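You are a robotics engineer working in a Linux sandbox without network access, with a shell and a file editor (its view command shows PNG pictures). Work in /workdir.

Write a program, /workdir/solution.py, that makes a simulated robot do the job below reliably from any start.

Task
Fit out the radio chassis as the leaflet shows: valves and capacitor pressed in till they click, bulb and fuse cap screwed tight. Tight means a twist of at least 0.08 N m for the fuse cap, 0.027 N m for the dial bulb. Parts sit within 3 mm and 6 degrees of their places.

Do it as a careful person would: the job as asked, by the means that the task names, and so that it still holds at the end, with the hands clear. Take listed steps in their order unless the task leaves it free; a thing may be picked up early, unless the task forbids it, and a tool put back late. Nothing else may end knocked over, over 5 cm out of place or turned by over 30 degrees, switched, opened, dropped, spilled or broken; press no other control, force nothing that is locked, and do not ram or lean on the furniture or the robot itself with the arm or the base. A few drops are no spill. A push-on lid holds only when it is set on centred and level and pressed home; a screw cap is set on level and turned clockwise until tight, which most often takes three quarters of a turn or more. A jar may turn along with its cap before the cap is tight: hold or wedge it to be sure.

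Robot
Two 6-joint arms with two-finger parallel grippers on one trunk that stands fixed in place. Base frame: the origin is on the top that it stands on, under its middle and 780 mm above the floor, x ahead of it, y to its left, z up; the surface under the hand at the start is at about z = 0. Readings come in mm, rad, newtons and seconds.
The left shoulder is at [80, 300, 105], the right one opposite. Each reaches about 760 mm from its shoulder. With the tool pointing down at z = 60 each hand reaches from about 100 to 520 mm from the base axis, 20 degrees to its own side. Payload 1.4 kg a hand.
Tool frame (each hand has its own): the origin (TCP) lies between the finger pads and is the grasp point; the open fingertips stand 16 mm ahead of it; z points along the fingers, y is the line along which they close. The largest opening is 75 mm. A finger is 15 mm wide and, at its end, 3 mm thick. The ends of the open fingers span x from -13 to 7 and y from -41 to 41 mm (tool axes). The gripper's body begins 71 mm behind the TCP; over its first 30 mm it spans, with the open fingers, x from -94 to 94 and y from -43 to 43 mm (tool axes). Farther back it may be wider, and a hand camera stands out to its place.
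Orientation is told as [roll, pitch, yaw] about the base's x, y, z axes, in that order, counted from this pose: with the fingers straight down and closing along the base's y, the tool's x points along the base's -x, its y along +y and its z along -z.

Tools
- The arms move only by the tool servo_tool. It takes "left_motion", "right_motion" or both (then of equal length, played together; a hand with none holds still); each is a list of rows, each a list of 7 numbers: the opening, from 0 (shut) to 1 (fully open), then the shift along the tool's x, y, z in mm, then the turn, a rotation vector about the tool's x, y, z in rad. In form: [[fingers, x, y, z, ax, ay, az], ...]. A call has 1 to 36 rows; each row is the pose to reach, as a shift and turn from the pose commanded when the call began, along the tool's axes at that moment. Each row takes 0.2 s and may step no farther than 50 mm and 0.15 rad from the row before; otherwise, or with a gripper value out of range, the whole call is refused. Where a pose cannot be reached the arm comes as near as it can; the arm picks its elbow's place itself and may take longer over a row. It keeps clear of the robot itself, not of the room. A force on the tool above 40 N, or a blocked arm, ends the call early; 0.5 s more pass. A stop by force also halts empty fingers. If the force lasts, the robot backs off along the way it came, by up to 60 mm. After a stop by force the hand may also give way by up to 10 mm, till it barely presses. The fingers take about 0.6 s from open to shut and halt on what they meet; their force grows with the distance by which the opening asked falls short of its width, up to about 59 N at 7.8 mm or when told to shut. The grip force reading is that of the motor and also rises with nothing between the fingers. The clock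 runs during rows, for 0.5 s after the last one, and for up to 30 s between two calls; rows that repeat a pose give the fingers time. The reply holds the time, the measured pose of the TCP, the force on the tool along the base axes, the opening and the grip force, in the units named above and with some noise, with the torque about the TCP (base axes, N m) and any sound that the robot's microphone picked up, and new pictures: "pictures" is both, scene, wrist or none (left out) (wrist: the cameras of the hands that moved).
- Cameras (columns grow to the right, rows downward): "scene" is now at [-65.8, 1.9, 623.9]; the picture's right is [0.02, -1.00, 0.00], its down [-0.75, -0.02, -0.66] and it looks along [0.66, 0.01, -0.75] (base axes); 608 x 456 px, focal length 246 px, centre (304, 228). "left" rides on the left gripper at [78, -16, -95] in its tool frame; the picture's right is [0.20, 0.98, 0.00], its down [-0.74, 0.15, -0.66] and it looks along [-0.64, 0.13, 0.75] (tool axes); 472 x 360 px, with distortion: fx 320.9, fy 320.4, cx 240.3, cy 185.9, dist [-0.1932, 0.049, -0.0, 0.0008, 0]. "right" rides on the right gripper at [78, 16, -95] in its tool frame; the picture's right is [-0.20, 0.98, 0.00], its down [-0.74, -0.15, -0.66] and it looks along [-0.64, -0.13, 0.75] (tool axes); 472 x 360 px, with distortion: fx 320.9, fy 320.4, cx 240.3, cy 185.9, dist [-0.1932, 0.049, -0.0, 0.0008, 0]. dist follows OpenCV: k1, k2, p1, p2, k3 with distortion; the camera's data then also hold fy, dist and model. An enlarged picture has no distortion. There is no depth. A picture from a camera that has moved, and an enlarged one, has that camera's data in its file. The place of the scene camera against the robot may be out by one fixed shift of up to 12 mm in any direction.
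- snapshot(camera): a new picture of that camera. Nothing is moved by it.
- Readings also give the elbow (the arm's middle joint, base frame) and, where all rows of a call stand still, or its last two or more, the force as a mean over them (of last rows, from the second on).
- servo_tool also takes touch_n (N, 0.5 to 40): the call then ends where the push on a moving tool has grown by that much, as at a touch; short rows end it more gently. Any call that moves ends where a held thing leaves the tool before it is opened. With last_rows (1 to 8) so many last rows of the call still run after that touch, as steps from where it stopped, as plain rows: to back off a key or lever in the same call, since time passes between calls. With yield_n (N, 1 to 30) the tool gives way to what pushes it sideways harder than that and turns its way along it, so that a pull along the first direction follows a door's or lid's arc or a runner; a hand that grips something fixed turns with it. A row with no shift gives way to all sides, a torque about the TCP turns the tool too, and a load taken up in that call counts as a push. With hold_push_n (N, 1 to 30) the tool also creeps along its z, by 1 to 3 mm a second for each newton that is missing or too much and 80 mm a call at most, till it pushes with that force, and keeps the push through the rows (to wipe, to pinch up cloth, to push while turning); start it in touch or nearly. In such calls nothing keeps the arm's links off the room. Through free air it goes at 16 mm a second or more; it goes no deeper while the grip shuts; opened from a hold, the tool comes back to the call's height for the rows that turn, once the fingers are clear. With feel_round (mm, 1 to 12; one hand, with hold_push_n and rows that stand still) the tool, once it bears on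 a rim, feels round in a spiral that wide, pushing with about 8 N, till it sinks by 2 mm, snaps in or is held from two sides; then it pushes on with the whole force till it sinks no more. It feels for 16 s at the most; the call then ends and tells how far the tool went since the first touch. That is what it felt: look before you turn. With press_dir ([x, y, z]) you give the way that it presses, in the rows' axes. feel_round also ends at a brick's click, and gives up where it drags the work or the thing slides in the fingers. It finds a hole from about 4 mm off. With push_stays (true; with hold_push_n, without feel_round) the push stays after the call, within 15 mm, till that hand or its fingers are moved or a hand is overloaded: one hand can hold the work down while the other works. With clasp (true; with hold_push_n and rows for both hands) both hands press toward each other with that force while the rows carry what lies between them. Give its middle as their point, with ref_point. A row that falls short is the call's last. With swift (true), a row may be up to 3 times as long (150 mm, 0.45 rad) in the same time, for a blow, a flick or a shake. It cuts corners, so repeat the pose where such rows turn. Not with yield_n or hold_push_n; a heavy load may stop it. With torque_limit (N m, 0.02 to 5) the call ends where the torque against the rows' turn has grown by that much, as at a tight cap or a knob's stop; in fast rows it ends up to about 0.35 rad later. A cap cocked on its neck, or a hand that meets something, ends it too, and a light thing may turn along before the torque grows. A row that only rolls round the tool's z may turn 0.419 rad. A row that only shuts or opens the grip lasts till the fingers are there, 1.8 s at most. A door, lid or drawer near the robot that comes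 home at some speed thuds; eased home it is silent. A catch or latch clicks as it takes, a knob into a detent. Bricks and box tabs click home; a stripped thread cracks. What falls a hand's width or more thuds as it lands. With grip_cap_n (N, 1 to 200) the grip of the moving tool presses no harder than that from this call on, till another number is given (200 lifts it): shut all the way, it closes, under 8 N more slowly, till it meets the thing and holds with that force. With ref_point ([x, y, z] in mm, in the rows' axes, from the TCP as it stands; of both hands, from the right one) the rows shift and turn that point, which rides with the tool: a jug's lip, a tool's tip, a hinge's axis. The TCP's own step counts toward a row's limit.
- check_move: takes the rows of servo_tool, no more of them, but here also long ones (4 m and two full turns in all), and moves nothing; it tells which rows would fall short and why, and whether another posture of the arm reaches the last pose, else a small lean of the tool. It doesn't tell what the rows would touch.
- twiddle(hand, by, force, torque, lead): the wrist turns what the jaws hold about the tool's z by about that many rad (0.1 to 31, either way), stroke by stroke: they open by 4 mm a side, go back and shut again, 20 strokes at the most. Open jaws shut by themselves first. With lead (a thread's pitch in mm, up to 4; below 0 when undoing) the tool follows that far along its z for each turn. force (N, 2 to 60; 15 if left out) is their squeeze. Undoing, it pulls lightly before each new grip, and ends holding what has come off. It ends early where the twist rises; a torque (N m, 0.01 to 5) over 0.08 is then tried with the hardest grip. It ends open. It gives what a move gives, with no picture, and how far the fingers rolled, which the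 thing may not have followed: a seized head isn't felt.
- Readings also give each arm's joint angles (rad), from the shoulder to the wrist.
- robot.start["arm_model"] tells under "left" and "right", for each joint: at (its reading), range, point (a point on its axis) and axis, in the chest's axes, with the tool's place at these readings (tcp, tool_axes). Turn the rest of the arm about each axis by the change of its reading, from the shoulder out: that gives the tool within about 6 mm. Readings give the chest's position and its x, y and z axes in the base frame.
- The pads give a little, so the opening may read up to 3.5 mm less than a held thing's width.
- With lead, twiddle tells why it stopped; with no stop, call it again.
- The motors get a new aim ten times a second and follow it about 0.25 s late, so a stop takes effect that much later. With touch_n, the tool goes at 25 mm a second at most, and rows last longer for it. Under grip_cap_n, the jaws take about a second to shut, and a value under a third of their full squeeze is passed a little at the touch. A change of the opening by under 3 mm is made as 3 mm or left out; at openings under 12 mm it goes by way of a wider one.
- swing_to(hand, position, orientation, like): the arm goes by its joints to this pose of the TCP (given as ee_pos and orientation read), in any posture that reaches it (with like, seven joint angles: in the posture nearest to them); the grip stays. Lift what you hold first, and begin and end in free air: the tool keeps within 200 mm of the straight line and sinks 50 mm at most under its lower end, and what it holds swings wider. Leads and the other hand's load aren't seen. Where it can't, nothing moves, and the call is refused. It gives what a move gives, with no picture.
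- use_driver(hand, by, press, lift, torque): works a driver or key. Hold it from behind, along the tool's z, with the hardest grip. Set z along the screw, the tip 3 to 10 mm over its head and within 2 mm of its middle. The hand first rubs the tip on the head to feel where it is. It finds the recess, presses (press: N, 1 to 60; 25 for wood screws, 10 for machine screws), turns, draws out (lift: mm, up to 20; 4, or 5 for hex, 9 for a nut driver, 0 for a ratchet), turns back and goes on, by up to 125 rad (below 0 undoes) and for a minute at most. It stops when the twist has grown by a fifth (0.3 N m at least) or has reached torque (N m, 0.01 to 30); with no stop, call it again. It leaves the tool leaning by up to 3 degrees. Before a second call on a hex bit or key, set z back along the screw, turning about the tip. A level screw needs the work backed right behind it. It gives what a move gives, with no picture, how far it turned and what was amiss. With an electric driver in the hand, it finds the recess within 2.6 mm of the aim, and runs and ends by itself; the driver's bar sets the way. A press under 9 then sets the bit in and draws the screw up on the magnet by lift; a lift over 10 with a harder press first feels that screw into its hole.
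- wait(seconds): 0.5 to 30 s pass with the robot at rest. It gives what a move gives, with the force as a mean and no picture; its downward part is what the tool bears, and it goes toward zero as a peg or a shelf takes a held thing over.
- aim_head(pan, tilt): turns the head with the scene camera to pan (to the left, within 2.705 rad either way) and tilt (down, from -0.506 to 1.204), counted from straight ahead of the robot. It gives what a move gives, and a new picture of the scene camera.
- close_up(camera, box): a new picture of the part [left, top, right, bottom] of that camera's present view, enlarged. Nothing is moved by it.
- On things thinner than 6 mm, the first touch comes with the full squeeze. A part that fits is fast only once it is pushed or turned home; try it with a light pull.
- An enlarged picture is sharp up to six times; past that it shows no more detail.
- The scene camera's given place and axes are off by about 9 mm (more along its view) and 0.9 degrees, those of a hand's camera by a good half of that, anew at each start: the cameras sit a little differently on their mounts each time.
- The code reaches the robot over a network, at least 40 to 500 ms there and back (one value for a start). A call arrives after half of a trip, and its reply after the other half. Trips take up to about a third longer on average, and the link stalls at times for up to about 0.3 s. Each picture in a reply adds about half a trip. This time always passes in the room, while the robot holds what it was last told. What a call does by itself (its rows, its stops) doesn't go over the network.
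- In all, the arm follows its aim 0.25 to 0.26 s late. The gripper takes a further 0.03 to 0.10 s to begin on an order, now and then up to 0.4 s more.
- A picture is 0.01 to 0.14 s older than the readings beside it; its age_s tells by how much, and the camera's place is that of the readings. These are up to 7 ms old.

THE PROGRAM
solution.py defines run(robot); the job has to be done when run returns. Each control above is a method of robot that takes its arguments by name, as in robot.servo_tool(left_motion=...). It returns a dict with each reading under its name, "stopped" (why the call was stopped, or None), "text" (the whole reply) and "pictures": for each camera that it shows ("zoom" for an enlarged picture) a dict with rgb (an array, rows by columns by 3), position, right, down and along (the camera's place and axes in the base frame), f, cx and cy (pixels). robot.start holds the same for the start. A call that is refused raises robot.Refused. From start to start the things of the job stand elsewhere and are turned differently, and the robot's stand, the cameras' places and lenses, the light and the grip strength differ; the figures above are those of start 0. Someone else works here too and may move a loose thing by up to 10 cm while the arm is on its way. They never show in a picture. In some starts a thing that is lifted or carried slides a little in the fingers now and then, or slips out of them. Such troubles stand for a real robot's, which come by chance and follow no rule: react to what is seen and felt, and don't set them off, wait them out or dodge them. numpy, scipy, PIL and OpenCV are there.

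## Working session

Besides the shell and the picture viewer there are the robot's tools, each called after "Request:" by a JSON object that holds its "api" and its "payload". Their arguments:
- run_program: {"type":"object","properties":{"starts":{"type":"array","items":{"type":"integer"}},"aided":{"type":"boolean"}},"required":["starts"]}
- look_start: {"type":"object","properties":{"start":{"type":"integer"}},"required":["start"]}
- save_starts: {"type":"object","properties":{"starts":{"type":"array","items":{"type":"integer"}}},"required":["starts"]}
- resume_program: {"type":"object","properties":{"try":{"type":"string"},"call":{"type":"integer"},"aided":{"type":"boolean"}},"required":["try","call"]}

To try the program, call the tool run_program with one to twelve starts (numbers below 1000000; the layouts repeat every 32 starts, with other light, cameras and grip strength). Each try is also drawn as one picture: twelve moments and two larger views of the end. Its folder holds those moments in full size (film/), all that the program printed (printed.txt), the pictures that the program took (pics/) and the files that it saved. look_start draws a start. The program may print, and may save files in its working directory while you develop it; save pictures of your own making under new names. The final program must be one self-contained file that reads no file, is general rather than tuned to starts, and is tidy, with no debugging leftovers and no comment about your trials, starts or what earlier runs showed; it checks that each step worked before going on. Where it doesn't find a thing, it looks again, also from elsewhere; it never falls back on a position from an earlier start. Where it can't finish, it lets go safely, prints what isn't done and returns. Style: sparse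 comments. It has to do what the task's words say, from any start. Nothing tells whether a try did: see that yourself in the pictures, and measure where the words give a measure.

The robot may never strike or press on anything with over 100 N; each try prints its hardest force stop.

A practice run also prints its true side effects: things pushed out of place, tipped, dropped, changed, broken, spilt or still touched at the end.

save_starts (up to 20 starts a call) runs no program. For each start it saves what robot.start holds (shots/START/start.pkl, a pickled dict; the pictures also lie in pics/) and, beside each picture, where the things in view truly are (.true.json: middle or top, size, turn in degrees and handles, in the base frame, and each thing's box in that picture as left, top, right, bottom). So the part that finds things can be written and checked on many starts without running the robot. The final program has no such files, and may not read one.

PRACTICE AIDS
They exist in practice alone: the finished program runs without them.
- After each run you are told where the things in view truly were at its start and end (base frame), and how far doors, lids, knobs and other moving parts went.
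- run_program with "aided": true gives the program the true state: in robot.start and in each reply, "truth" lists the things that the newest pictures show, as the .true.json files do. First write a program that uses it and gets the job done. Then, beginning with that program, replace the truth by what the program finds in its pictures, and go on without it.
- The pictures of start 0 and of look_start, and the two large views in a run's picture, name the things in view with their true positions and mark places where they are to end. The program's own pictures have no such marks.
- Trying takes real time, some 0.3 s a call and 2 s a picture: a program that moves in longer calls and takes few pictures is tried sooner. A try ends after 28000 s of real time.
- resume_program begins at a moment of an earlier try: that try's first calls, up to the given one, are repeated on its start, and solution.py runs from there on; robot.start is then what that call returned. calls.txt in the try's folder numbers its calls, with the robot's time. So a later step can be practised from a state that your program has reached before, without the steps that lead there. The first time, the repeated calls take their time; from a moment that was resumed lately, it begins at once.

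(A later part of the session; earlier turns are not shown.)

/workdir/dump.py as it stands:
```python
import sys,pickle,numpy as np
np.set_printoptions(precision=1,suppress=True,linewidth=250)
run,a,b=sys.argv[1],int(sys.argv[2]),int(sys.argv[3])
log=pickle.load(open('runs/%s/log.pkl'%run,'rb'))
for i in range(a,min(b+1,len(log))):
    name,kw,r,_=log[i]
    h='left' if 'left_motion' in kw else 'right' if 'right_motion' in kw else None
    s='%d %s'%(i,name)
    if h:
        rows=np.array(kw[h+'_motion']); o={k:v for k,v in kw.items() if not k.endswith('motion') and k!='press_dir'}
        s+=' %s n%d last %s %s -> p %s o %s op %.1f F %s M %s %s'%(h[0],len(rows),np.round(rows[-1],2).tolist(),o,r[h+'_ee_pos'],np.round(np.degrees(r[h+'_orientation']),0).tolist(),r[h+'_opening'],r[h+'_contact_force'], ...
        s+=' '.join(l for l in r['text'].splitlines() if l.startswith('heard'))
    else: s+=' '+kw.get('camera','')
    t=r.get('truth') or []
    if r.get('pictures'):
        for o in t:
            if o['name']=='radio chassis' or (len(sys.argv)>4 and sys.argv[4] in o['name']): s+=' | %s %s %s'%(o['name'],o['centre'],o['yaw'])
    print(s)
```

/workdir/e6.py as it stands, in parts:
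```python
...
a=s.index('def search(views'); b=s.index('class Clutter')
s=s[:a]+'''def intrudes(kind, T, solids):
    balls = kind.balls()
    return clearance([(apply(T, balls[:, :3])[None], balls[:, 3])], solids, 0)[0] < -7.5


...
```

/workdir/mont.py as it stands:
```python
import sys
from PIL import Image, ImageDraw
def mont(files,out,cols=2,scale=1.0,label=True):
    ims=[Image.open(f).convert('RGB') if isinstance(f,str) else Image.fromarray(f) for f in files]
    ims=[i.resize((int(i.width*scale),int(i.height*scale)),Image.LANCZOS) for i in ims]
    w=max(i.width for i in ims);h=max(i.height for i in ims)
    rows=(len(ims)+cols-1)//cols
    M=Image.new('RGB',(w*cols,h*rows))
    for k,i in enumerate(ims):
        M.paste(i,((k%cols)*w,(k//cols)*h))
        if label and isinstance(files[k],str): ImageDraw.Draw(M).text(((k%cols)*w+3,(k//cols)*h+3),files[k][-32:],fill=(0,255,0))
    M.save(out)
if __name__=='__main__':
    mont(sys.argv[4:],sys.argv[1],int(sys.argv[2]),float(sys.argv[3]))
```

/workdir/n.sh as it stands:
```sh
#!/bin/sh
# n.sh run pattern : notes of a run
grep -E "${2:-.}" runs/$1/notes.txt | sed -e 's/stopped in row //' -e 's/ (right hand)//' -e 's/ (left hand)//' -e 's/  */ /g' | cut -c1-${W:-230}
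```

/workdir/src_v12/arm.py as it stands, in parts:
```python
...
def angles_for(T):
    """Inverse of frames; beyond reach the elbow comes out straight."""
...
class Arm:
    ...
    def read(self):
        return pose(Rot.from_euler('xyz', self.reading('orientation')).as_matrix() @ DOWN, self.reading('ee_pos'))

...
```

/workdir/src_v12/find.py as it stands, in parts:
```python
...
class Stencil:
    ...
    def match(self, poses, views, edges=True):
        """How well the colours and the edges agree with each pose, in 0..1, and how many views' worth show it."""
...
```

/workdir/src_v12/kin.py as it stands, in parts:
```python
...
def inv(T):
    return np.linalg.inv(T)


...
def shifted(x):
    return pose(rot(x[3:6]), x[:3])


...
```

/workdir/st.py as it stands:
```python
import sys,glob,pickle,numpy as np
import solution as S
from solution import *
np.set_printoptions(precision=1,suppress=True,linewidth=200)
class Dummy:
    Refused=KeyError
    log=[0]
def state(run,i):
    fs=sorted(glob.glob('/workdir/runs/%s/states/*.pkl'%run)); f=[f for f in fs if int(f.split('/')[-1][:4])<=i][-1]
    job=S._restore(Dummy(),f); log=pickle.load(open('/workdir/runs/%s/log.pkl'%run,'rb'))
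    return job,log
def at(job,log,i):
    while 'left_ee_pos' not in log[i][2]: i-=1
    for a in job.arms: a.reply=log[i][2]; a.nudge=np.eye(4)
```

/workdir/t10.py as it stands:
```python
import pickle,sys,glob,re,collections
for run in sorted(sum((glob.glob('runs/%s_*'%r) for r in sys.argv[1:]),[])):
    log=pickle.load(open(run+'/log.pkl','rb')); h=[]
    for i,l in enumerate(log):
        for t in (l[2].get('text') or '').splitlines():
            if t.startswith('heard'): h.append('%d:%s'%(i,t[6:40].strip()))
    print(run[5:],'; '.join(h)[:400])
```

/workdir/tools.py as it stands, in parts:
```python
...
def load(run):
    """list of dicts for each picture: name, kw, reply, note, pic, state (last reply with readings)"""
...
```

Request:
{"api": "run_program", "payload": {"starts": [20,30,28,25,52,62,58,60], "aided": true}}

```text
start 20: the program ran to its end; ended at 1670 s after 929 calls; force stops 0; side effects: none; picture: runs/029_start20/film.png
truly, at the start (base frame, mm): radio chassis middle [384.0, -80.0, 59.0], turned -90.0 degrees; screening can middle [390.0, 135.0, 44.0], turned -90.0 degrees; screening can middle [240.0, 221.0, 16.0], turned 90.0 degrees; screening can middle [390.0, -295.0, 44.0], turned -90.0 degrees; silver coil middle [455.0, 226.0, 37.0], turned -139.0 degrees; copper coil middle [190.0, -443.0, 28.0], turned -146.0 degrees; fuse cartridge middle [295.0, -271.0, 27.0], turned 78.0 degrees; small valve middle [253.0, 82.0, 16.0], turned -129.0 degrees; small valve middle [325.0, 329.0, 11.0], turned -153.0 degrees; small valve middle [527.0, 261.0, 15.0], turned -72.0 degrees; large valve middle [448.0, 115.0, 28.0], turned -5.0 degrees; red valve middle [465.0, -295.0, 49.0], turned -90.0 degrees;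 blue capacitor middle [237.0, -360.0, 15.0], turned -8.0 degrees; fuse cap middle [390.0, -453.0, 24.0], turned -129.0 degrees; dial bulb middle [441.0, -471.0, 8.0], turned 30.0 degrees; radio board middle [390.0, -80.0, 9.0], turned -90.0 degrees
truly, at the end (base frame, mm): radio chassis middle [383.0, -80.0, 59.0], turned -90.0 degrees; screening can middle [350.0, 46.0, 92.0], turned -89.0 degrees; screening can middle [350.0, -179.0, 92.0], turned 136.0 degrees; screening can middle [349.0, -67.0, 92.0], turned -55.0 degrees; silver coil middle [350.0, -11.0, 85.0], turned -91.0 degrees; copper coil middle [350.0, -123.0, 85.0], turned -180.0 degrees; small valve middle [350.0, 45.0, 88.0], turned 32.0 degrees; small valve middle [350.0, -67.0, 88.0], turned 66.0 degrees; large valve middle [430.0, -37.0, 103.0], turned -33.0 degrees; red valve middle [430.0, -157.0, 97.0], turned -78.0 degrees; blue capacitor middle [430.0, -98.0, 91.0], turned 54.0 degrees; fuse cap middle [434.0, -215.0, 84.0], turned -103.0 degrees; dial bulb middle [381.0, -225.0, 74.0], turned 95.0 degrees; rechargeable battery middle [300.0, -540.0, 25.0], turned -71.0 degrees; battery middle [240.0, -540.0, 25.0], turned -48.0 degrees; rechargeable battery middle [300.0, -585.0, 25.0], turned -180.0 degrees
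truly, parts that move: number wheel turns from 0 (shut) to 270 (open) degrees: 0 at the start, 0 to 0 on the way, 0 at the end; coin counter switch slides from 0 (shut) to 25 (open) mm: 0 at the start, 0 to 0 on the way, 0 at the end
Setback with the capacitor: the left arm was stopped: stopped in row 5 (left hand): the held thing left the tool; the commanded pose is now the measured one

start 30: the program ran to its end; ended at 1398 s after 845 calls; force stops 0; side effects: none; picture: runs/029_start30/film.png
truly, at the start (base frame, mm): radio chassis middle [384.0, 70.0, 59.0], turned -90.0 degrees; screening can middle [390.0, 285.0, 44.0], turned -90.0 degrees; screening can middle [276.0, 352.0, 44.0], turned -18.0 degrees; screening can middle [390.0, -145.0, 44.0], turned -90.0 degrees; silver coil middle [413.0, 413.0, 37.0], turned 82.0 degrees; copper coil middle [525.0, -199.0, 28.0], turned -150.0 degrees; fuse cartridge middle [315.0, -145.0, 27.0], turned -90.0 degrees; small valve middle [261.0, 276.0, 11.0], turned -173.0 degrees; small valve middle [388.0, 503.0, 11.0], turned -135.0 degrees; small valve middle [213.0, 494.0, 11.0], turned 118.0 degrees; large valve middle [465.0, 285.0, 55.0], turned -90.0 degrees; red valve middle [465.0, -145.0, 49.0], turned -90.0 degrees; blue capacitor middle [449.0, -238.0, 24.0], turned 134.0 degrees; fuse cap middle [308.0, -303.0, 24.0], turned 100.0 degrees; dial bulb middle [451.0, -319.0, 8.0], turned -166.0 degrees; rechargeable battery middle [300.0, -390.0, 25.0], turned -71.0 degrees
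truly, at the end (base frame, mm): radio chassis middle [384.0, 70.0, 59.0], turned -90.0 degrees; screening can middle [351.0, 83.0, 92.0], turned -124.0 degrees; screening can middle [351.0, 195.0, 92.0], turned -44.0 degrees; screening can middle [351.0, -29.0, 92.0], turned -68.0 degrees; silver coil middle [351.0, 139.0, 85.0], turned 89.0 degrees; copper coil middle [351.0, 27.0, 85.0], turned 180.0 degrees; small valve middle [351.0, 195.0, 88.0], turned 35.0 degrees; large valve middle [431.0, 113.0, 103.0], turned -115.0 degrees; red valve middle [430.0, -7.0, 97.0], turned -94.0 degrees; blue capacitor middle [430.0, 52.0, 91.0], turned 20.0 degrees; fuse cap middle [435.0, -65.0, 84.0], turned 132.0 degrees; dial bulb middle [382.0, -75.0, 74.0], turned 61.0 degrees; rechargeable battery middle [300.0, -390.0, 25.0], turned -71.0 degrees; battery middle [240.0, -390.0, 25.0], turned -48.0 degrees; rechargeable battery middle [300.0, -435.0, 25.0], turned -180.0 degrees; battery middle [240.0, -435.0, 25.0], turned 161.0 degrees
truly, parts that move: number wheel turns from 0 (shut) to 270 (open) degrees: 0 at the start, 0 to 0 on the way, 0 at the end; coin counter switch slides from 0 (shut) to 25 (open) mm: 0 at the start, 0 to 0 on the way, 0 at the end

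start 28: the program ran to its end; ended at 1816 s after 925 calls; force stops 0; side effects: none; picture: runs/029_start28/film.png
truly, at the start (base frame, mm): radio chassis middle [383.0, -80.0, 59.0], turned -90.0 degrees; screening can middle [390.0, 135.0, 44.0], turned -90.0 degrees; screening can middle [545.0, 178.0, 17.0], turned -94.0 degrees; screening can middle [398.0, -283.0, 44.0], turned 167.0 degrees; silver coil middle [402.0, 347.0, 13.0], turned 142.0 degrees; copper coil middle [345.0, -363.0, 37.0], turned 148.0 degrees; fuse cartridge middle [297.0, -278.0, 27.0], turned 136.0 degrees; small valve middle [220.0, 84.0, 11.0], turned 37.0 degrees; small valve middle [356.0, 248.0, 20.0], turned 2.0 degrees; small valve middle [338.0, 356.0, 11.0], turned 102.0 degrees; large valve middle [452.0, 123.0, 28.0], turned -81.0 degrees; red valve middle [465.0, -295.0, 49.0], turned -90.0 degrees; blue capacitor middle [502.0, -433.0, 24.0], turned -138.0 degrees; dial bulb middle [421.0, -450.0, 17.0], turned 45.0 degrees; radio board middle [390.0, -80.0, 9.0], turned -90.0 degrees; rechargeable battery middle [300.0, -540.0, 25.0], turned -71.0 degrees
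truly, at the end (base frame, mm): radio chassis middle [384.0, -80.0, 59.0], turned -90.0 degrees; screening can middle [351.0, 45.0, 92.0], turned -126.0 degrees; screening can middle [350.0, -179.0, 92.0], turned 44.0 degrees; screening can middle [350.0, -67.0, 92.0], turned 165.0 degrees; silver coil middle [351.0, -11.0, 85.0], turned -90.0 degrees; copper coil middle [350.0, -122.0, 85.0], turned -180.0 degrees; small valve middle [350.0, -179.0, 88.0], turned -85.0 degrees; small valve middle [350.0, 45.0, 88.0], turned 72.0 degrees; large valve middle [430.0, -37.0, 103.0], turned -23.0 degrees; red valve middle [430.0, -157.0, 97.0], turned -70.0 degrees; blue capacitor middle [430.0, -98.0, 91.0], turned -24.0 degrees; fuse cap middle [435.0, -215.0, 84.0], turned 97.0 degrees; dial bulb middle [382.0, -225.0, 74.0], turned 163.0 degrees; battery middle [240.0, -540.0, 25.0], turned -48.0 degrees; rechargeable battery middle [300.0, -540.0, 25.0], turned -71.0 degrees; battery middle [240.0, -585.0, 25.0], turned 161.0 degrees
truly, parts that move: number wheel turns from 0 (shut) to 270 (open) degrees: 0 at the start, 0 to 0 on the way, 0 at the end; coin counter switch slides from 0 (shut) to 25 (open) mm: 0 at the start, 0 to 0 on the way, 0 at the end

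start 25: the program ran to its end; ended at 1410 s after 857 calls; force stops 0; side effects: none; picture: runs/029_start25/film.png
truly, at the start (base frame, mm): radio chassis middle [384.0, -80.0, 59.0], turned -90.0 degrees; screening can middle [390.0, 135.0, 44.0], turned -90.0 degrees; screening can middle [448.0, 336.0, 17.0], turned -5.0 degrees; screening can middle [365.0, -293.0, 44.0], turned -89.0 degrees; silver coil middle [283.0, 338.0, 13.0], turned 96.0 degrees; copper coil middle [237.0, -363.0, 28.0], turned -132.0 degrees; fuse cartridge middle [315.0, -295.0, 27.0], turned -90.0 degrees; small valve middle [329.0, 113.0, 20.0], turned -170.0 degrees; small valve middle [490.0, 283.0, 20.0], turned -124.0 degrees; small valve middle [279.0, 235.0, 19.0], turned 57.0 degrees; large valve middle [465.0, 135.0, 55.0], turned -90.0 degrees; red valve middle [465.0, -295.0, 49.0], turned -90.0 degrees; blue capacitor middle [406.0, -424.0, 24.0], turned 55.0 degrees; fuse cap middle [337.0, -449.0, 24.0], turned -70.0 degrees; radio board middle [390.0, -80.0, 9.0], turned -90.0 degrees; radio leaflet middle [605.0, -80.0, 133.0], turned -90.0 degrees
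truly, at the end (base frame, mm): radio chassis middle [385.0, -80.0, 59.0], turned -90.0 degrees; screening can middle [350.0, 45.0, 92.0], turned -86.0 degrees; screening can middle [351.0, -179.0, 92.0], turned 162.0 degrees; screening can middle [351.0, -67.0, 92.0], turned -52.0 degrees; silver coil middle [351.0, -11.0, 85.0], turned -180.0 degrees; copper coil middle [351.0, -123.0, 85.0], turned -89.0 degrees; small valve middle [351.0, 45.0, 88.0], turned 59.0 degrees; large valve middle [431.0, -37.0, 103.0], turned -111.0 degrees; red valve middle [431.0, -157.0, 97.0], turned -75.0 degrees; blue capacitor middle [431.0, -98.0, 91.0], turned -26.0 degrees; fuse cap middle [436.0, -215.0, 84.0], turned -23.0 degrees; dial bulb middle [383.0, -225.0, 74.0], turned -134.0 degrees; rechargeable battery middle [300.0, -540.0, 25.0], turned -71.0 degrees; battery middle [240.0, -540.0, 25.0], turned -48.0 degrees; rechargeable battery middle [300.0, -585.0, 25.0], turned -180.0 degrees; battery middle [240.0, -585.0, 25.0], turned 161.0 degrees
truly, parts that move: number wheel turns from 0 (shut) to 270 (open) degrees: 0 at the start, 0 to 0 on the way, 0 at the end; coin counter switch slides from 0 (shut) to 25 (open) mm: 0 at the start, 0 to 0 on the way, 0 at the end

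start 52: the program ran to its end; ended at 1628 s after 921 calls; force stops 0; side effects: none; picture: runs/029_start52/film.png
truly, at the start (base frame, mm): radio chassis middle [384.0, -80.0, 59.0], turned -90.0 degrees; screening can middle [390.0, 135.0, 44.0], turned -90.0 degrees; screening can middle [240.0, 221.0, 16.0], turned 90.0 degrees; screening can middle [390.0, -295.0, 44.0], turned -90.0 degrees; silver coil middle [455.0, 226.0, 37.0], turned -139.0 degrees; copper coil middle [190.0, -443.0, 28.0], turned -146.0 degrees; fuse cartridge middle [295.0, -271.0, 27.0], turned 78.0 degrees; small valve middle [253.0, 82.0, 16.0], turned -129.0 degrees; small valve middle [325.0, 329.0, 11.0], turned -153.0 degrees; small valve middle [527.0, 261.0, 15.0], turned -72.0 degrees; large valve middle [448.0, 115.0, 28.0], turned -5.0 degrees; red valve middle [465.0, -295.0, 49.0], turned -90.0 degrees; blue capacitor middle [237.0, -360.0, 15.0], turned -8.0 degrees; fuse cap middle [390.0, -453.0, 24.0], turned -129.0 degrees; dial bulb middle [441.0, -471.0, 8.0], turned 30.0 degrees; radio board middle [390.0, -80.0, 9.0], turned -90.0 degrees
truly, at the end (base frame, mm): radio chassis middle [384.0, -80.0, 59.0], turned -90.0 degrees; screening can middle [350.0, 44.0, 92.0], turned -129.0 degrees; screening can middle [350.0, -179.0, 92.0], turned 135.0 degrees; screening can middle [351.0, -67.0, 92.0], turned -54.0 degrees; silver coil middle [350.0, -11.0, 85.0], turned -90.0 degrees; copper coil middle [350.0, -123.0, 85.0], turned -180.0 degrees; small valve middle [350.0, 45.0, 88.0], turned 61.0 degrees; small valve middle [350.0, -67.0, 88.0], turned 97.0 degrees; large valve middle [430.0, -37.0, 103.0], turned -14.0 degrees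; red valve middle [430.0, -157.0, 97.0], turned -82.0 degrees; blue capacitor middle [430.0, -98.0, 91.0], turned 85.0 degrees; fuse cap middle [435.0, -215.0, 84.0], turned -89.0 degrees; dial bulb middle [382.0, -225.0, 74.0], turned 95.0 degrees; rechargeable battery middle [300.0, -540.0, 25.0], turned -71.0 degrees; battery middle [240.0, -540.0, 25.0], turned -48.0 degrees; rechargeable battery middle [300.0, -585.0, 25.0], turned -180.0 degrees
truly, parts that move: number wheel turns from 0 (shut) to 270 (open) degrees: 0 at the start, 0 to 0 on the way, 0 at the end; coin counter switch slides from 0 (shut) to 25 (open) mm: 0 at the start, 0 to 0 on the way, 0 at the end
Setback with the capacitor: the capacitor is not where it was

start 62: the program ran to its end; ended at 1657 s after 913 calls; force stops 0; side effects: none; picture: runs/029_start62/film.png
truly, at the start (base frame, mm): radio chassis middle [384.0, 70.0, 59.0], turned -90.0 degrees; screening can middle [390.0, 285.0, 44.0], turned -90.0 degrees; screening can middle [276.0, 352.0, 44.0], turned -18.0 degrees; screening can middle [390.0, -145.0, 44.0], turned -90.0 degrees; silver coil middle [413.0, 413.0, 37.0], turned 82.0 degrees; copper coil middle [525.0, -199.0, 28.0], turned -150.0 degrees; fuse cartridge middle [315.0, -145.0, 27.0], turned -90.0 degrees; small valve middle [261.0, 276.0, 11.0], turned -173.0 degrees; small valve middle [388.0, 503.0, 11.0], turned -135.0 degrees; small valve middle [213.0, 494.0, 11.0], turned 118.0 degrees; large valve middle [465.0, 285.0, 55.0], turned -90.0 degrees; red valve middle [465.0, -145.0, 49.0], turned -90.0 degrees; blue capacitor middle [449.0, -238.0, 24.0], turned 134.0 degrees; fuse cap middle [308.0, -303.0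, 24.0], turned 100.0 degrees; dial bulb middle [451.0, -319.0, 8.0], turned -166.0 degrees; rechargeable battery middle [300.0, -390.0, 25.0], turned -71.0 degrees
truly, at the end (base frame, mm): radio chassis middle [383.0, 70.0, 59.0], turned -90.0 degrees; screening can middle [351.0, 195.0, 92.0], turned -100.0 degrees; screening can middle [350.0, 84.0, 92.0], turned -65.0 degrees; screening can middle [350.0, -29.0, 92.0], turned -69.0 degrees; silver coil middle [351.0, 139.0, 85.0], turned 89.0 degrees; copper coil middle [350.0, 27.0, 85.0], turned 180.0 degrees; small valve middle [350.0, 195.0, 88.0], turned 33.0 degrees; large valve middle [430.0, 113.0, 103.0], turned -108.0 degrees; red valve middle [429.0, -7.0, 97.0], turned -88.0 degrees; blue capacitor middle [430.0, 52.0, 91.0], turned 26.0 degrees; fuse cap middle [434.0, -65.0, 84.0], turned 123.0 degrees; dial bulb middle [381.0, -75.0, 74.0], turned 95.0 degrees; battery middle [240.0, -390.0, 25.0], turned -48.0 degrees; rechargeable battery middle [300.0, -390.0, 25.0], turned -71.0 degrees; battery middle [240.0, -435.0, 25.0], turned 161.0 degrees; rechargeable battery middle [300.0, -435.0, 25.0], turned -180.0 degrees
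truly, parts that move: number wheel turns from 0 (shut) to 270 (open) degrees: 0 at the start, 0 to 0 on the way, 0 at the end; coin counter switch slides from 0 (shut) to 25 (open) mm: 0 at the start, 0 to 0 on the way, 0 at the end; embosser lever turns from 0 (shut) to 35 (open) degrees: -0 at the start, -0 to -0 on the way, -0 at the end
Setback with the bulb: the bulb cannot be got at
Setback with the bulb: the bulb cannot be got at

start 58: the program ran to its end; ended at 997 s after 524 calls; force stops 0; side effects: none; picture: runs/029_start58/film.png
truly, at the start (base frame, mm): radio chassis middle [384.0, -80.0, 59.0], turned -90.0 degrees; screening can middle [393.0, 118.0, 44.0], turned -132.0 degrees; screening can middle [419.0, 358.0, 17.0], turned 1.0 degrees; screening can middle [390.0, -295.0, 44.0], turned -90.0 degrees; silver coil middle [270.0, 327.0, 28.0], turned -11.0 degrees; copper coil middle [451.0, -357.0, 37.0], turned 8.0 degrees; fuse cartridge middle [315.0, -295.0, 27.0], turned -90.0 degrees; small valve middle [304.0, 109.0, 20.0], turned -125.0 degrees; small valve middle [227.0, 354.0, 11.0], turned -43.0 degrees; small valve middle [576.0, 178.0, 11.0], turned 179.0 degrees; large valve middle [457.0, 126.0, 28.0], turned -134.0 degrees; red valve middle [465.0, -295.0, 49.0], turned -90.0 degrees; blue capacitor middle [486.0, -427.0, 24.0], turned -115.0 degrees; fuse cap middle [242.0, -430.0, 13.0], turned -82.0 degrees; dial bulb middle [221.0, -399.0, 8.0], turned -117.0 degrees; battery middle [240.0, -540.0, 25.0], turned -48.0 degrees
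truly, at the end (base frame, mm): radio chassis middle [383.0, -80.0, 59.0], turned -90.0 degrees; screening can middle [393.0, 118.0, 44.0], turned -133.0 degrees; screening can middle [419.0, 358.0, 17.0], turned 1.0 degrees; screening can middle [390.0, -295.0, 44.0], turned -90.0 degrees; silver coil middle [270.0, 327.0, 28.0], turned -11.0 degrees; copper coil middle [451.0, -357.0, 37.0], turned 8.0 degrees; small valve middle [304.0, 109.0, 20.0], turned -125.0 degrees; small valve middle [227.0, 354.0, 11.0], turned -43.0 degrees; small valve middle [576.0, 178.0, 11.0], turned 179.0 degrees; large valve middle [430.0, -37.0, 103.0], turned -141.0 degrees; red valve middle [465.0, -295.0, 49.0], turned -90.0 degrees; blue capacitor middle [164.0, -247.0, 15.0], turned -19.0 degrees; fuse cap middle [434.0, -215.0, 84.0], turned 152.0 degrees; dial bulb middle [381.0, -225.0, 74.0], turned -134.0 degrees; rechargeable battery middle [300.0, -540.0, 25.0], turned -71.0 degrees; battery middle [240.0, -540.0, 25.0], turned -48.0 degrees
truly, parts that move: number wheel turns from 0 (shut) to 270 (open) degrees: 0 at the start, 0 to 0 on the way, 0 at the end; coin counter switch slides from 0 (shut) to 25 (open) mm: 0 at the start, 0 to 0 on the way, 0 at the end
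Setback with the capacitor: the right arm was stopped: stopped in row 6 (right hand): the held thing left the tool; the commanded pose is now the measured one
Setback with the capacitor: the right arm does not get there
Setback with the capacitor: the right arm does not get there
Setback with the capacitor: the right arm does not get there
Setback with the capacitor: the right arm does not get there
Setback with the capacitor: the right arm does not get there
Setback with the capacitor: the right arm does not get there
Setback with the capacitor: the right arm does not get there
Setback with the capacitor: the right arm does not get there
FAILED the capacitor does not get home
Setback in standing down: the right arm does not get there
not done capacitor capacitor
not done red valve red valve
not done small valve left
not done small valve middle
not done small valve right
not done screening can left
not done screening can middle
not done screening can right
not done copper coil copper coil
not done silver coil silver coil

start 60: the program ran to its end; ended at 1945 s after 924 calls; force stops 0; side effects: none; picture: runs/029_start60/film.png
truly, at the start (base frame, mm): radio chassis middle [383.0, -80.0, 59.0], turned -90.0 degrees; screening can middle [390.0, 135.0, 44.0], turned -90.0 degrees; screening can middle [545.0, 178.0, 17.0], turned -94.0 degrees; screening can middle [398.0, -283.0, 44.0], turned 167.0 degrees; silver coil middle [402.0, 347.0, 13.0], turned 142.0 degrees; copper coil middle [345.0, -363.0, 37.0], turned 148.0 degrees; fuse cartridge middle [297.0, -278.0, 27.0], turned 136.0 degrees; small valve middle [220.0, 84.0, 11.0], turned 37.0 degrees; small valve middle [356.0, 248.0, 20.0], turned 2.0 degrees; small valve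 middle [338.0, 356.0, 11.0], turned 102.0 degrees; large valve middle [452.0, 123.0, 28.0], turned -81.0 degrees; red valve middle [465.0, -295.0, 49.0], turned -90.0 degrees; blue capacitor middle [502.0, -433.0, 24.0], turned -138.0 degrees; dial bulb middle [421.0, -450.0, 17.0], turned 45.0 degrees; radio board middle [390.0, -80.0, 9.0], turned -90.0 degrees; rechargeable battery middle [300.0, -540.0, 25.0], turned -71.0 degrees
truly, at the end (base frame, mm): radio chassis middle [384.0, -80.0, 59.0], turned -90.0 degrees; screening can middle [351.0, 45.0, 92.0], turned -122.0 degrees; screening can middle [350.0, -178.0, 92.0], turned 60.0 degrees; screening can middle [351.0, -66.0, 92.0], turned 179.0 degrees; silver coil middle [350.0, -10.0, 85.0], turned -90.0 degrees; copper coil middle [350.0, -122.0, 85.0], turned -180.0 degrees; small valve middle [350.0, -179.0, 88.0], turned -100.0 degrees; small valve middle [350.0, 45.0, 88.0], turned 16.0 degrees; large valve middle [430.0, -37.0, 103.0], turned -25.0 degrees; red valve middle [430.0, -157.0, 97.0], turned -75.0 degrees; blue capacitor middle [430.0, -98.0, 91.0], turned -25.0 degrees; fuse cap middle [435.0, -215.0, 84.0], turned 111.0 degrees; dial bulb middle [382.0, -225.0, 74.0], turned -109.0 degrees; battery middle [240.0, -540.0, 25.0], turned -48.0 degrees; rechargeable battery middle [300.0, -540.0, 25.0], turned -71.0 degrees; battery middle [240.0, -585.0, 25.0], turned 161.0 degrees
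truly, parts that move: number wheel turns from 0 (shut) to 270 (open) degrees: 0 at the start, 0 to 0 on the way, 0 at the end; coin counter switch slides from 0 (shut) to 25 (open) mm: 0 at the start, 0 to 0 on the way, 0 at the end
```

```bash
cd /workdir && W=240 ./n.sh 029_start58 '^(4[0-9][0-9]|5[0-9][0-9]) ' | tail -42; ./py t10.py 029; cat > t24.py <<'EOF'
import sys,pickle,numpy as np
log=pickle.load(open('runs/%s/log.pkl'%sys.argv[1],'rb'))
for i in range(int(sys.argv[2]),min(len(log),int(sys.argv[3])+1)):
    name,kw,r,_=log[i]
    if name!='servo_tool': continue
    h='left' if 'left_motion' in kw else 'right'
    print(i,h[0],len(kw[h+'_motion']),r[h+'_ee_pos'],np.round(r[h+'_joint angles'],2).tolist(),r[h+'_opening'],r[h+'_contact_force'],(r['stopped'] or '')[:60], [l[l.index('can:')+4:][:150] for l in r['text'].splitlines() if 'out of reach' in l])
EOF
```

```text
412 move capacitor right level 2 cost 7.4 tilt 100 for capacitor
414 flip -53.92
414 confirm capacitor 0.91 203 moved [-0.41 1.17 1.04] 0.15
416 at [-1.63 1.44 -1.95] | F [4.9, -2.0, 3.0] M [0.05, -0.01, 0.0] o 41.3 g 0 
419 hold 0.82 164 slid [-0.09 -0.23 -0.53] 0.6 | F [-1.4, 1.0, -2.5] M [0.01, -0.07, 0.03] o 28.9 g 50 
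420 TROUBLE the right arm was stopped: 6: the held thing left the tool; the commanded pose is now the measured one
460 survey 14 capacitor 0.14 [ 139. -357. 19.] [ 0.9 -0.3 -0.2]; red valve 0.04 [ 76. -215. 48.] [-0. -0. 1.]; copper coil 0.04 [ 62. -277. 37.] [-0. -0. 1.]; screening can -0.00 [ 28. 437. 18.] [ 0. -1. -0.]; screening can -0.01 [ 2. 198. 
462 move capacitor right level 2 cost 8.7 tilt 110 for capacitor
464 flip -65.48
464 confirm capacitor 0.91 183 moved [-1.03 1. 0.89] 0.5
466 at [0.58 0.55 0.42] | F [-2.9, 1.3, 0.3] M [0.02, 0.07, 0.04] o 40.7 g 0 
469 hold 0.85 148 slid [ 0.06 0.17 -0.34] 0.28 | F [-8.1, 2.3, -2.1] M [-0.03, -0.03, -0.02] o 28.8 g 50 
472 hold 0.88 148 slid [ 0.12 0.16 -0.26] 0.39 | F [2.3, 4.0, 0.5] M [-0.05, -0.03, -0.02] o 28.8 g 50 
475 down [1.22 0.44 1.62] [-0. 1. 0.] | F [-0.2, 3.0, 4.4] M [-0.24, 0.03, -0.02] o 28.8 g 50 
477 move capacitor left level 1 cost 4.2 tilt -48 for capacitor
480 flip -53.81
480 confirm capacitor 0.86 239 moved [-0.7 2.62 2.42] 0.44
482 at [-0.29 0.26 0.87] | F [-0.3, 4.1, 1.3] M [0.03, 0.04, -0.04] o 40.8 g 0 
485 hold 0.87 126 slid [-0.64 0.13 -0.17] 0.24 | F [0.4, 0.7, -3.4] M [-0.08, 0.0, -0.06] o 28.9 g 50 
488 hold 0.83 125 slid [-0.37 0.07 0.31] 0.1 | F [-3.7, 1.6, -0.7] M [0.04, -0.07, -0.03] o 28.9 g 50 
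491 down [-1.98 -1.74 5.01] [0.01 0.01 1. ] | F [0.5, 1.1, 4.4] M [0.11, -0.06, -0.02] o 28.9 g 50 
493 move capacitor right level 0 cost 1.0 tilt 30 for capacitor
496 flip -52.32
496 confirm capacitor 0.87 244 moved [4.16 0.04 0.82] 0.39
498 at [-0.66 0.25 0.08] | F [-1.5, -0.3, 1.1] M [-0.02, -0.02, -0.02] o 40.8 g 0 
501 hold 0.48 179 slid [6.36 1.07 6.61] 5.37 | F [-0.2, 1.3, -4.2] M [0.1, -0.08, 0.01] o 28.6 g 50 
501 hold 0.53 110 slid [ -8.61 -0.28 -17.01] 15.87 | F [-0.2, 1.3, -4.2] M [0.1, -0.08, 0.01] o 28.6 g 50 
503 hold 0.43 117 slid [-15.63 0.82 -4.36] 7.69 | F [-1.1, 0.2, 8.2] M [0.03, 0.06, 0.03] o 28.6 g 50 
503 hold 0.45 157 slid [-19.56 -3.2 18. ] 14.63 | F [-1.1, 0.2, 8.2] M [0.03, 0.06, 0.03] o 28.6 g 50 
505 hold 0.43 152 slid [ 4.06 2.93 -2.51] 3.44 | F [1.3, 2.7, 11.3] M [0.09, -0.21, -0.05] o 28.4 g 50 
505 hold 0.57 144 slid [ 4.21 4.79 -20.77] 4.08 | F [1.3, 2.7, 11.3] M [0.09, -0.21, -0.05] o 28.4 g 50 
507 hold 0.57 104 slid [-8.12 -0.97 -5.09] 2.67 | F [2.7, 13.1, 14.7] M [0.18, -0.29, -0.13] o 29.0 g 51 
508 TROUBLE the right arm does not get there
509 TROUBLE the right arm does not get there
510 TROUBLE the right arm does not get there
511 TROUBLE the right arm does not get there
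512 TROUBLE the right arm does not get there
513 TROUBLE the right arm does not get there
514 TROUBLE the right arm does not get there
515 TROUBLE the right arm does not get there
515 FAILED the capacitor does not get home
524 END t 997 real 2274 cpu 342 MB 341
029_start20 377:snap; 496:snap; 530:snap; 598:snap; 665:snap; 729:snap
029_start25 353:snap; 403:snap; 437:snap; 489:snap; 554:snap; 619:snap
029_start28 407:snap; 475:snap; 509:snap; 558:snap; 624:snap; 690:snap
029_start30 378:snap; 450:snap; 484:snap; 533:snap; 601:snap; 667:snap
029_start52 378:snap; 489:snap; 523:snap; 590:snap; 657:snap; 721:snap
029_start58 403:snap
029_start60 403:snap; 468:snap; 502:snap; 559:snap; 632:snap; 698:snap
029_start62 460:snap; 524:snap; 558:snap; 608:snap; 675:snap; 741:snap
```

```bash
cd /workdir && W=330 ./n.sh 029_start62 'survey|TROUBLE|move|confirm|INCOMP' | head -16; echo; W=330 ./n.sh 029_start30 'survey|TROUBLE|move|confirm|INCOMP' | head -8
```

```text
83 survey 14 capacitor 0.14 [ 60. -308. 24.] [0.7 0.7 0. ]; large valve 0.06 [ 75. 216. 56.] [0. 0. 1.]; red valve 0.05 [ 75. -216. 49.] [-0. -0. 1.]; screening can 0.05 [ 0. 216. 45.] [ 0. -0. 1.]; bulb 0.09 [ 62. -389. 8.] [1. 0.3 0. ]; screening can 0.03 [ 0. -216. 44.] [0. 0. 1.]; small valve 0.05 [-178. 425. 12.] [0.9 0.5 0
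85 TROUBLE the bulb cannot be got at
125 survey 14 capacitor 0.13 [ 60. -309. 24.] [ 0.7 0.7 -0. ]; large valve 0.03 [ 75. 216. 55.] [0. 0. 1.]; screening can 0.04 [ -0. 216. 45.] [ 0. -0. 1.]; bulb 0.09 [ 61. -389. 8.] [ 1. 0.3 -0. ]; red valve 0.04 [ 75. -215. 48.] [ 0. -0. 1.]; screening can 0.04 [-114. 282. 45.] [ 0. -0. 1.]; small valve 0.08 [-129. 206. 10.] [
127 TROUBLE the bulb cannot be got at
164 survey 14 capacitor 0.12 [ 60. -308. 24.] [ 0.7 0.7 -0. ]; large valve 0.05 [ 75. 216. 55.] [0. 0. 1.]; red valve 0.07 [ 75. -215. 49.] [-0. -0. 1.]; screening can 0.03 [-115. 282. 46.] [ 0. -0. 1.]; small valve 0.05 [-129. 206. 11.] [ 0.1 -1. -0. ]; bulb 0.07 [ 61. -389. 8.] [1. 0.3 0. ]; screening can 0.02 [ -0. -215. 44.]
166 move bulb right level 2 cost 14.8 tilt 100 for bulb
168 confirm bulb 0.93 76 moved [-2.57 2.08 0.11] 1.03
180 move bulb left level 1 cost 4.5 tilt 70 for bulb
183 confirm bulb 0.86 60 moved [-0.42 -0.67 1.99] 0.52
196 move bulb right level 0 cost 0.4 tilt 20 for bulb
199 confirm bulb 0.91 72 moved [-1.95 -0.32 0.03] 0.09
302 move fuse right level 0 cost 2.7 tilt 20 for fuse
304 confirm fuse 0.79 73 moved [-0.43 -1. -0.59] 0.16
332 move fuse cap right level 0 cost 0.4 tilt 20 for fuse
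334 confirm fuse cap 0.93 121 moved [ 1.13 -1. -0.8 ] 0.43
435 move large valve left level 0 cost 0.2 tilt 20 for large valve

83 survey 14 capacitor 0.14 [ 60. -308. 24.] [0.7 0.7 0. ]; bulb 0.10 [ 62. -389. 8.] [1. 0.3 0. ]; red valve 0.05 [ 75. -216. 49.] [0. 0. 1.]; screening can 0.04 [ 0. -216. 44.] [0. 0. 1.]; large valve -0.01 [ 75. 216. 56.] [0. 0. 1.]; copper coil 0.04 [ 135. -270. 28.] [0. 0. 1.]; screening can 0.01 [ 0. 216. 45.] [ 0. -0. 1.]
85 move bulb right level 2 cost 16.1 tilt 90 for bulb
87 confirm bulb 0.94 72 moved [-3.42 0.84 1.08] 0.95
100 move bulb left level 1 cost 4.4 tilt 70 for bulb
104 confirm bulb 0.81 60 moved [-0.23 0.05 2.42] 0.52
117 move bulb right level 0 cost 0.4 tilt 20 for bulb
120 confirm bulb 0.92 72 moved [-1.12 0.21 -0.22] 0.1
220 move fuse right level 0 cost 2.8 tilt 20 for fuse
```

```bash
cd /workdir && ./py t24.py 029_start58 494 524; ./py dump.py 029_start58 496 508 capacitor | cut -c1-420 | grep close_up; ls runs/029_start58/d049* runs/029_start58/d05*; ./py mont.py tmp/a.png 3 1.0 runs/029_start58/d0496* runs/029_start58/d050*
```

```text
494 l 18 [276.7, 388.0, 321.0] [-0.42, -0.42, 0.0, 1.47, 1.3, 1.5, -0.06] 37.9 [0.8, 0.9, 2.4]  []
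495 r 17 [148.7, -11.4, 94.5] [1.27, -0.18, 0.0, 2.14, 0.66, 1.56, -0.03] 40.8 [0.7, 1.4, 1.7]  []
497 r 6 [155.4, 9.6, 59.9] [1.27, -0.05, 0.0, 2.17, 0.52, 1.55, -0.04] 40.8 [-1.2, 0.1, 2.8]  []
498 r 5 [156.1, 13.8, 50.8] [1.27, -0.03, 0.0, 2.19, 0.47, 1.55, -0.04] 40.8 [-1.5, -0.3, 1.1]  []
499 r 1 [156.6, 13.9, 50.3] [1.26, -0.03, 0.0, 2.2, 0.46, 1.54, -0.04] 28.8 [-0.5, 1.2, 1.8]  []
500 r 5 [156.8, 14.9, 78.2] [1.26, -0.06, 0.0, 2.11, 0.58, 1.55, -0.04] 28.6 [-0.2, 1.3, -4.2]  []
502 r 13 [435.4, -95.0, 138.3] [0.5, 0.01, 0.0, 1.98, 0.28, 1.55, -0.03] 28.6 [-1.1, 0.2, 8.2]  []
504 r 6 [433.5, -102.1, 137.3] [0.44, 0.17, 0.0, 1.68, 0.68, 1.36, -0.3] 28.4 [1.3, 2.7, 11.3]  []
506 r 7 [440.8, -80.7, 118.7] [0.4, 0.39, 0.0, 1.43, 0.93, 1.06, -0.86] 29.0 [2.7, 13.1, 14.7]  []
508 r 16 [180.1, -211.2, 106.7] [0.78, 0.06, 0.0, 1.98, 1.52, 1.56, -0.54] 28.6 [3.1, 2.1, -0.2]  [' row 11 (row 11: joint 4 at its end (1 is at the shoulder); short by 20.0 mm and 0.105 rad)']
509 r 5 [180.1, -211.3, 106.7] [0.78, 0.06, 0.0, 1.98, 1.52, 1.56, -0.54] 28.6 [2.3, 2.0, -0.6]  [' row 1 (row 1: joint 4 at its end (1 is at the shoulder); short by 3.0 mm and 0.0 rad)']
510 r 5 [180.1, -211.3, 106.7] [0.78, 0.06, 0.0, 1.98, 1.52, 1.56, -0.54] 28.6 [1.3, 0.9, -1.5]  [' row 1 (row 1: joint 4 at its end (1 is at the shoulder); short by 4.0 mm and 0.0 rad)']
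511 r 5 [180.1, -211.3, 106.7] [0.78, 0.06, 0.0, 1.98, 1.52, 1.56, -0.54] 28.6 [1.5, 1.6, -1.5]  [' row 1 (row 1: joint 4 at its end (1 is at the shoulder); short by 4.0 mm and 0.0 rad)']
512 r 5 [180.1, -211.3, 106.8] [0.78, 0.06, 0.0, 1.98, 1.52, 1.56, -0.54] 28.6 [2.2, 1.7, -1.0]  [' row 1 (row 1: joint 4 at its end (1 is at the shoulder); short by 4.0 mm and 0.0 rad)']
513 r 5 [179.3, -211.6, 107.6] [0.78, 0.05, 0.0, 1.98, 1.52, 1.56, -0.54] 28.6 [2.1, -0.1, -1.5]  [' row 1 (row 1: joint 4 at its end (1 is at the shoulder); short by 4.0 mm and 0.0 rad)']
514 r 5 [179.3, -211.6, 107.6] [0.78, 0.05, 0.0, 1.98, 1.52, 1.56, -0.54] 28.6 [0.9, 1.0, -2.0]  [' row 1 (row 1: joint 4 at its end (1 is at the shoulder); short by 3.0 mm and 0.0 rad)']
515 r 5 [178.8, -212.4, 108.6] [0.78, 0.04, 0.0, 1.99, 1.52, 1.56, -0.54] 28.6 [2.6, 2.5, 0.7]  [' row 1 (row 1: joint 4 at its end (1 is at the shoulder); short by 4.0 mm and 0.0 rad)']
516 r 5 [178.8, -212.4, 108.6] [0.78, 0.04, 0.0, 1.99, 1.52, 1.56, -0.54] 28.6 [2.7, 1.7, 0.3]  [' row 1 (row 1: joint 4 at its end (1 is at the shoulder); short by 4.0 mm and 0.0 rad)']
517 r 25 [178.7, -213.0, 69.0] [0.78, 0.09, 0.0, 2.11, 1.36, 1.57, -0.54] 28.6 [0.0, -1.2, 0.5]  []
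518 r 25 [176.6, -214.4, 46.0] [0.78, 0.13, 0.0, 2.17, 1.27, 1.57, -0.53] 28.6 [0.4, 0.1, 2.9]  []
519 r 25 [176.5, -215.2, 42.7] [0.78, 0.13, 0.0, 2.18, 1.26, 1.57, -0.53] 28.6 [0.0, 1.4, 3.9]  []
520 r 25 [176.3, -215.7, 38.9] [0.78, 0.14, 0.0, 2.18, 1.24, 1.57, -0.53] 28.6 [-0.5, 1.6, 4.0]  []
521 r 25 [176.0, -215.6, 35.7] [0.78, 0.15, 0.0, 2.19, 1.23, 1.57, -0.53] 28.6 [0.5, 0.1, 2.8]  []
522 r 3 [177.5, -214.2, 33.2] [0.78, 0.15, 0.0, 2.2, 1.22, 1.57, -0.53] 37.4 [0.7, 1.0, 2.3]  []
523 r 8 [192.8, -200.2, 78.2] [0.78, 0.14, 0.0, 2.0, 1.41, 1.57, -0.53] 37.4 [-1.4, 0.2, -1.2]  []
524 r 19 [277.7, -374.5, 313.4] [-0.3, -0.39, 0.0, 1.44, 1.36, 1.61, 0.02] 37.4 [1.8, -1.3, 0.8]  []
496 close_up right | radio chassis [383.0, -80.0, 59.0] -90.0 | blue capacitor [155.0, 18.0, 34.0] 40.0
501 close_up right | radio chassis [383.0, -80.0, 59.0] -90.0 | blue capacitor [154.0, 19.0, 34.0] 43.0
503 close_up right | radio chassis [383.0, -80.0, 59.0] -90.0 | blue capacitor [429.0, -92.0, 101.0] -1.0
505 close_up right | radio chassis [383.0, -80.0, 59.0] -90.0 | blue capacitor [426.0, -100.0, 100.0] 15.0
507 close_up right | radio chassis [383.0, -80.0, 59.0] -90.0 | blue capacitor [434.0, -88.0, 94.0] 37.0
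runs/029_start58/d0496_confirm.jpg
runs/029_start58/d0501_hold.jpg
runs/029_start58/d0503_hold.jpg
runs/029_start58/d0505_hold.jpg
runs/029_start58/d0507_hold.jpg
```

View /workdir/tmp/a.png

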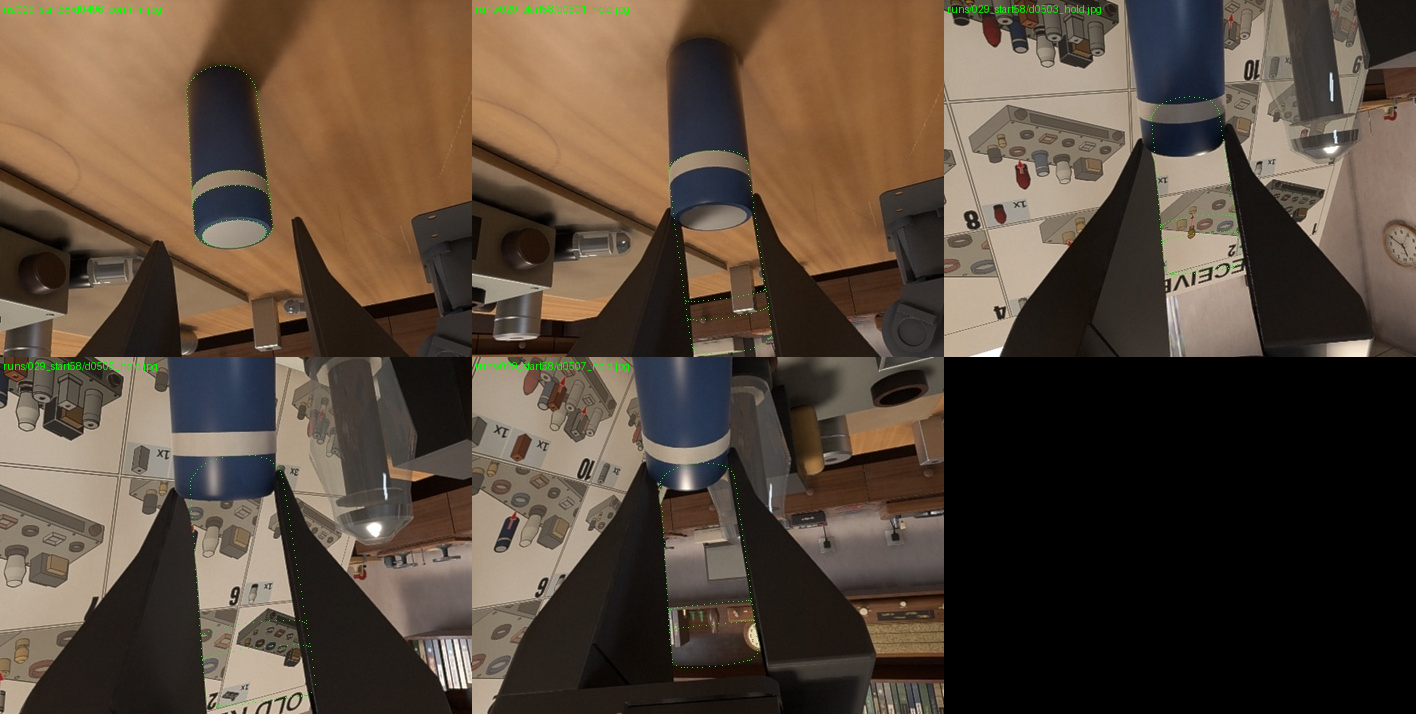

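```bash
cd /workdir && sed -n 12,40p st.py && cat > t29.py <<'EOF'
from st import *
import re,collections
job,log=state('029_start58',507); a=job.arms[1]
a.reply=log[506][2]
rows=np.array(log[508][1]['right_motion'])
np.set_printoptions(precision=2)
print('cal',a.cal[6:18],'hi',a.hi)
for r in rows:
    T=a.read@shifted(r[1:]); print(T[:3,3].round(),angles_for(inv(a.root)@T))
sc=collections.defaultdict(list)
for f in sorted(glob.glob('runs/02[3-9]_start*/notes.txt')):
    kind=None; last=None
    for l in open(f):
        m=re.match(r'\d+ move (.*) (left|right) level',l)
        if m: kind=m.group(1)
        m=re.match(r'(\d+) hold (\S+) (\d+) slid \[(.*?)\] (\S+)',l)
        if m:
            if m.group(1)!=last: sc[kind].append((float(m.group(2)),f[5:17],m.group(1),int(m.group(3)),np.linalg.norm(np.array(m.group(4).split(),float)).round(1),float(m.group(5))))
            last=m.group(1)
for k,v in sc.items():
    s=np.array([x[0] for x in v]); print(k,len(s),np.percentile(s,[0,1,5,25,50]),sorted(v)[:4])
    print('    big',[x for x in v if x[4]>9][:12])
EOF
./py t29.py | sed 's/np.float64//g' | cut -c1-700
```

```text
def at(job,log,i):
    while 'left_ee_pos' not in log[i][2]: i-=1
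    for a in job.arms: a.reply=log[i][2]; a.nudge=np.eye(4)
cal [-0.   -0.01 -0.   -0.02 -0.01  0.    0.    0.    0.    0.01  0.01  0.  ] hi [1.9  2.06 2.8  1.54 1.35 2.06]
[431. -85. 128.] [ 0.4   0.34  1.47  0.93 -0.51 -0.86]
[417. -91. 141.] [ 0.4   0.26  1.53  0.93 -0.51 -0.86]
[ 390. -102.  160.] [ 0.4   0.11  1.63  0.93 -0.51 -0.86]
[ 366. -108.  152.] [ 0.43  0.06  1.71  0.95 -0.47 -0.83]
[ 344. -111.  131.] [ 0.49  0.06  1.76  0.98 -0.4  -0.8 ]
[ 321. -117.  113.] [ 0.54  0.06  1.81  1.02 -0.32 -0.76]
[ 299. -125.   97.] [ 0.59  0.06  1.86  1.05 -0.25 -0.73]
[ 278. -136.   84.] [ 0.64  0.06  1.91  1.08 -0.17 -0.69]
[ 259. -148.   74.] [ 0.69  0.06  1.96  1.11 -0.1  -0.65]
[ 241. -162.   67.] [ 0.75  0.06  2.01  1.15 -0.02 -0.62]
[ 225. -178.   62.] [ 0.8   0.06  2.06  1.18  0.05 -0.58]
[ 211. -193.   60.] [ 0.85  0.06  2.1   1.21  0.12 -0.55]
[ 200. -209.   60.] [ 0.9   0.06  2.15  1.25  0.19 -0.51]
[ 192. -225.   62.] [ 0.95  0.06  2.2   1.28  0.26 -0.48]
[ 187. -235.   64.] [ 0.98  0.06  2.23  1.3   0.31 -0.45]
[ 185. -239.   66.] [ 1.    0.06  2.25  1.31  0.33 -0.44]
bulb 315 [0.13 0.66 0.75 0.84 0.88] [(0.13, '025_start104', '89', 4, (0.7), 0.09), (0.6, '024_start99/', '94', 43, (0.2), 0.27), (0.64, '029_start52/', '91', 52, (0.5), 0.25), (0.65, '029_start52/', '111', 50, (1.1), 1.2)]
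    big []
fuse 207 [0.65 0.65 0.7  0.75 0.77] [(0.65, '023_start75/', '217', 53, (0.2), 0.29), (0.65, '029_start52/', '210', 70, (0.2), 0.28), (0.65, '029_start52/', '212', 70, (0.2), 0.02), (0.67, '025_start101', '234', 74, (1.1), 0.53)]
    big []
fuse cap 237 [0.73 0.76 0.78 0.81 0.83] [(0.73, '024_start97/', '299', 73, (0.2), 0.12), (0.74, '024_start77/', '327', 77, (0.5), 0.16), (0.76, '023_start73/', '301', 74, (0.7), 0.18), (0.76, '025_start78/', '252', 76, (0.4), 0.12)]
    big []
large valve 250 [0.54 0.56 0.61 0.66 0.7 ] [(0.54, '024_start100', '361', 269, (1.7), 1.4), (0.54, '029_start28/', '372', 162, (2.0), 1.52), (0.55, '029_start60/', '368', 235, (2.0), 1.32), (0.58, '029_start20/', '343', 265, (1.4), 0.99)]
    big []
capacitor 383 [0.   0.47 0.8  0.84 0.87] [(0.0, '025_start96/', '475', 0, (0.0), 0.0), (0.17, '025_start96/', '539', 4, (0.1), 0.04), (0.43, '029_start58/', '503', 117, (16.2), 7.69), (0.43, '029_start58/', '505', 152, (5.6), 3.44)]
    big [(0.48, '029_start58/', '501', 179, (9.2), 5.37), (0.43, '029_start58/', '503', 117, (16.2), 7.69), (0.57, '029_start58/', '507', 104, (9.6), 2.67)]
red valve 253 [0.64 0.69 0.78 0.85 0.87] [(0.64, '025_start98/', '455', 114, (0.5), 0.39), (0.65, '024_start70/', '530', 115, (1.8), 1.29), (0.67, '024_start70/', '533', 112, (1.0), 0.77), (0.71, '025_start102', '450', 174, (0.9), 0.63)]
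    big []
small valve 1059 [0.31 0.57 0.61 0.69 0.73] [(0.31, '024_start99/', '704', 138, (0.6), 0.28), (0.52, '025_start104', '679', 81, (0.3), 0.27), (0.53, '023_start72/', '623', 93, (0.3), 0.36), (0.53, '024_start77/', '558', 198, (0.4), 0.54)]
    big []
screening can 786 [0.56 0.66 0.7  0.75 0.78] [(0.56, '025_start98/', '753', 197, (3.1), 0.69), (0.61, '023_start76/', '786', 202, (0.1), 0.5), (0.63, '025_start77/', '751', 250, (0.6), 0.21), (0.64, '029_start25/', '735', 200, (3.2), 1.11)]
    big []
copper coil 255 [0.73 0.78 0.82 0.86 0.89] [(0.73, '025_start101', '921', 110, (0.9), 0.28), (0.76, '024_start97/', '942', 101, (0.3), 0.18), (0.76, '025_start101', '917', 111, (4.3), 0.87), (0.79, '024_start74/', '799', 76, (0.6), 0.74)]
    big [(0.89, '029_start60/', '842', 124, (15.4), 4.2)]
silver coil 279 [0.67 0.7  0.74 0.83 0.87] [(0.67, '023_start69/', '818', 98, (0.6), 0.15), (0.69, '023_start71/', '828', 94, (0.3), 0.18), (0.69, '025_start104', '857', 101, (3.3), 2.83), (0.7, '026_start110', '798', 91, (0.1), 0.67)]
    big []
```

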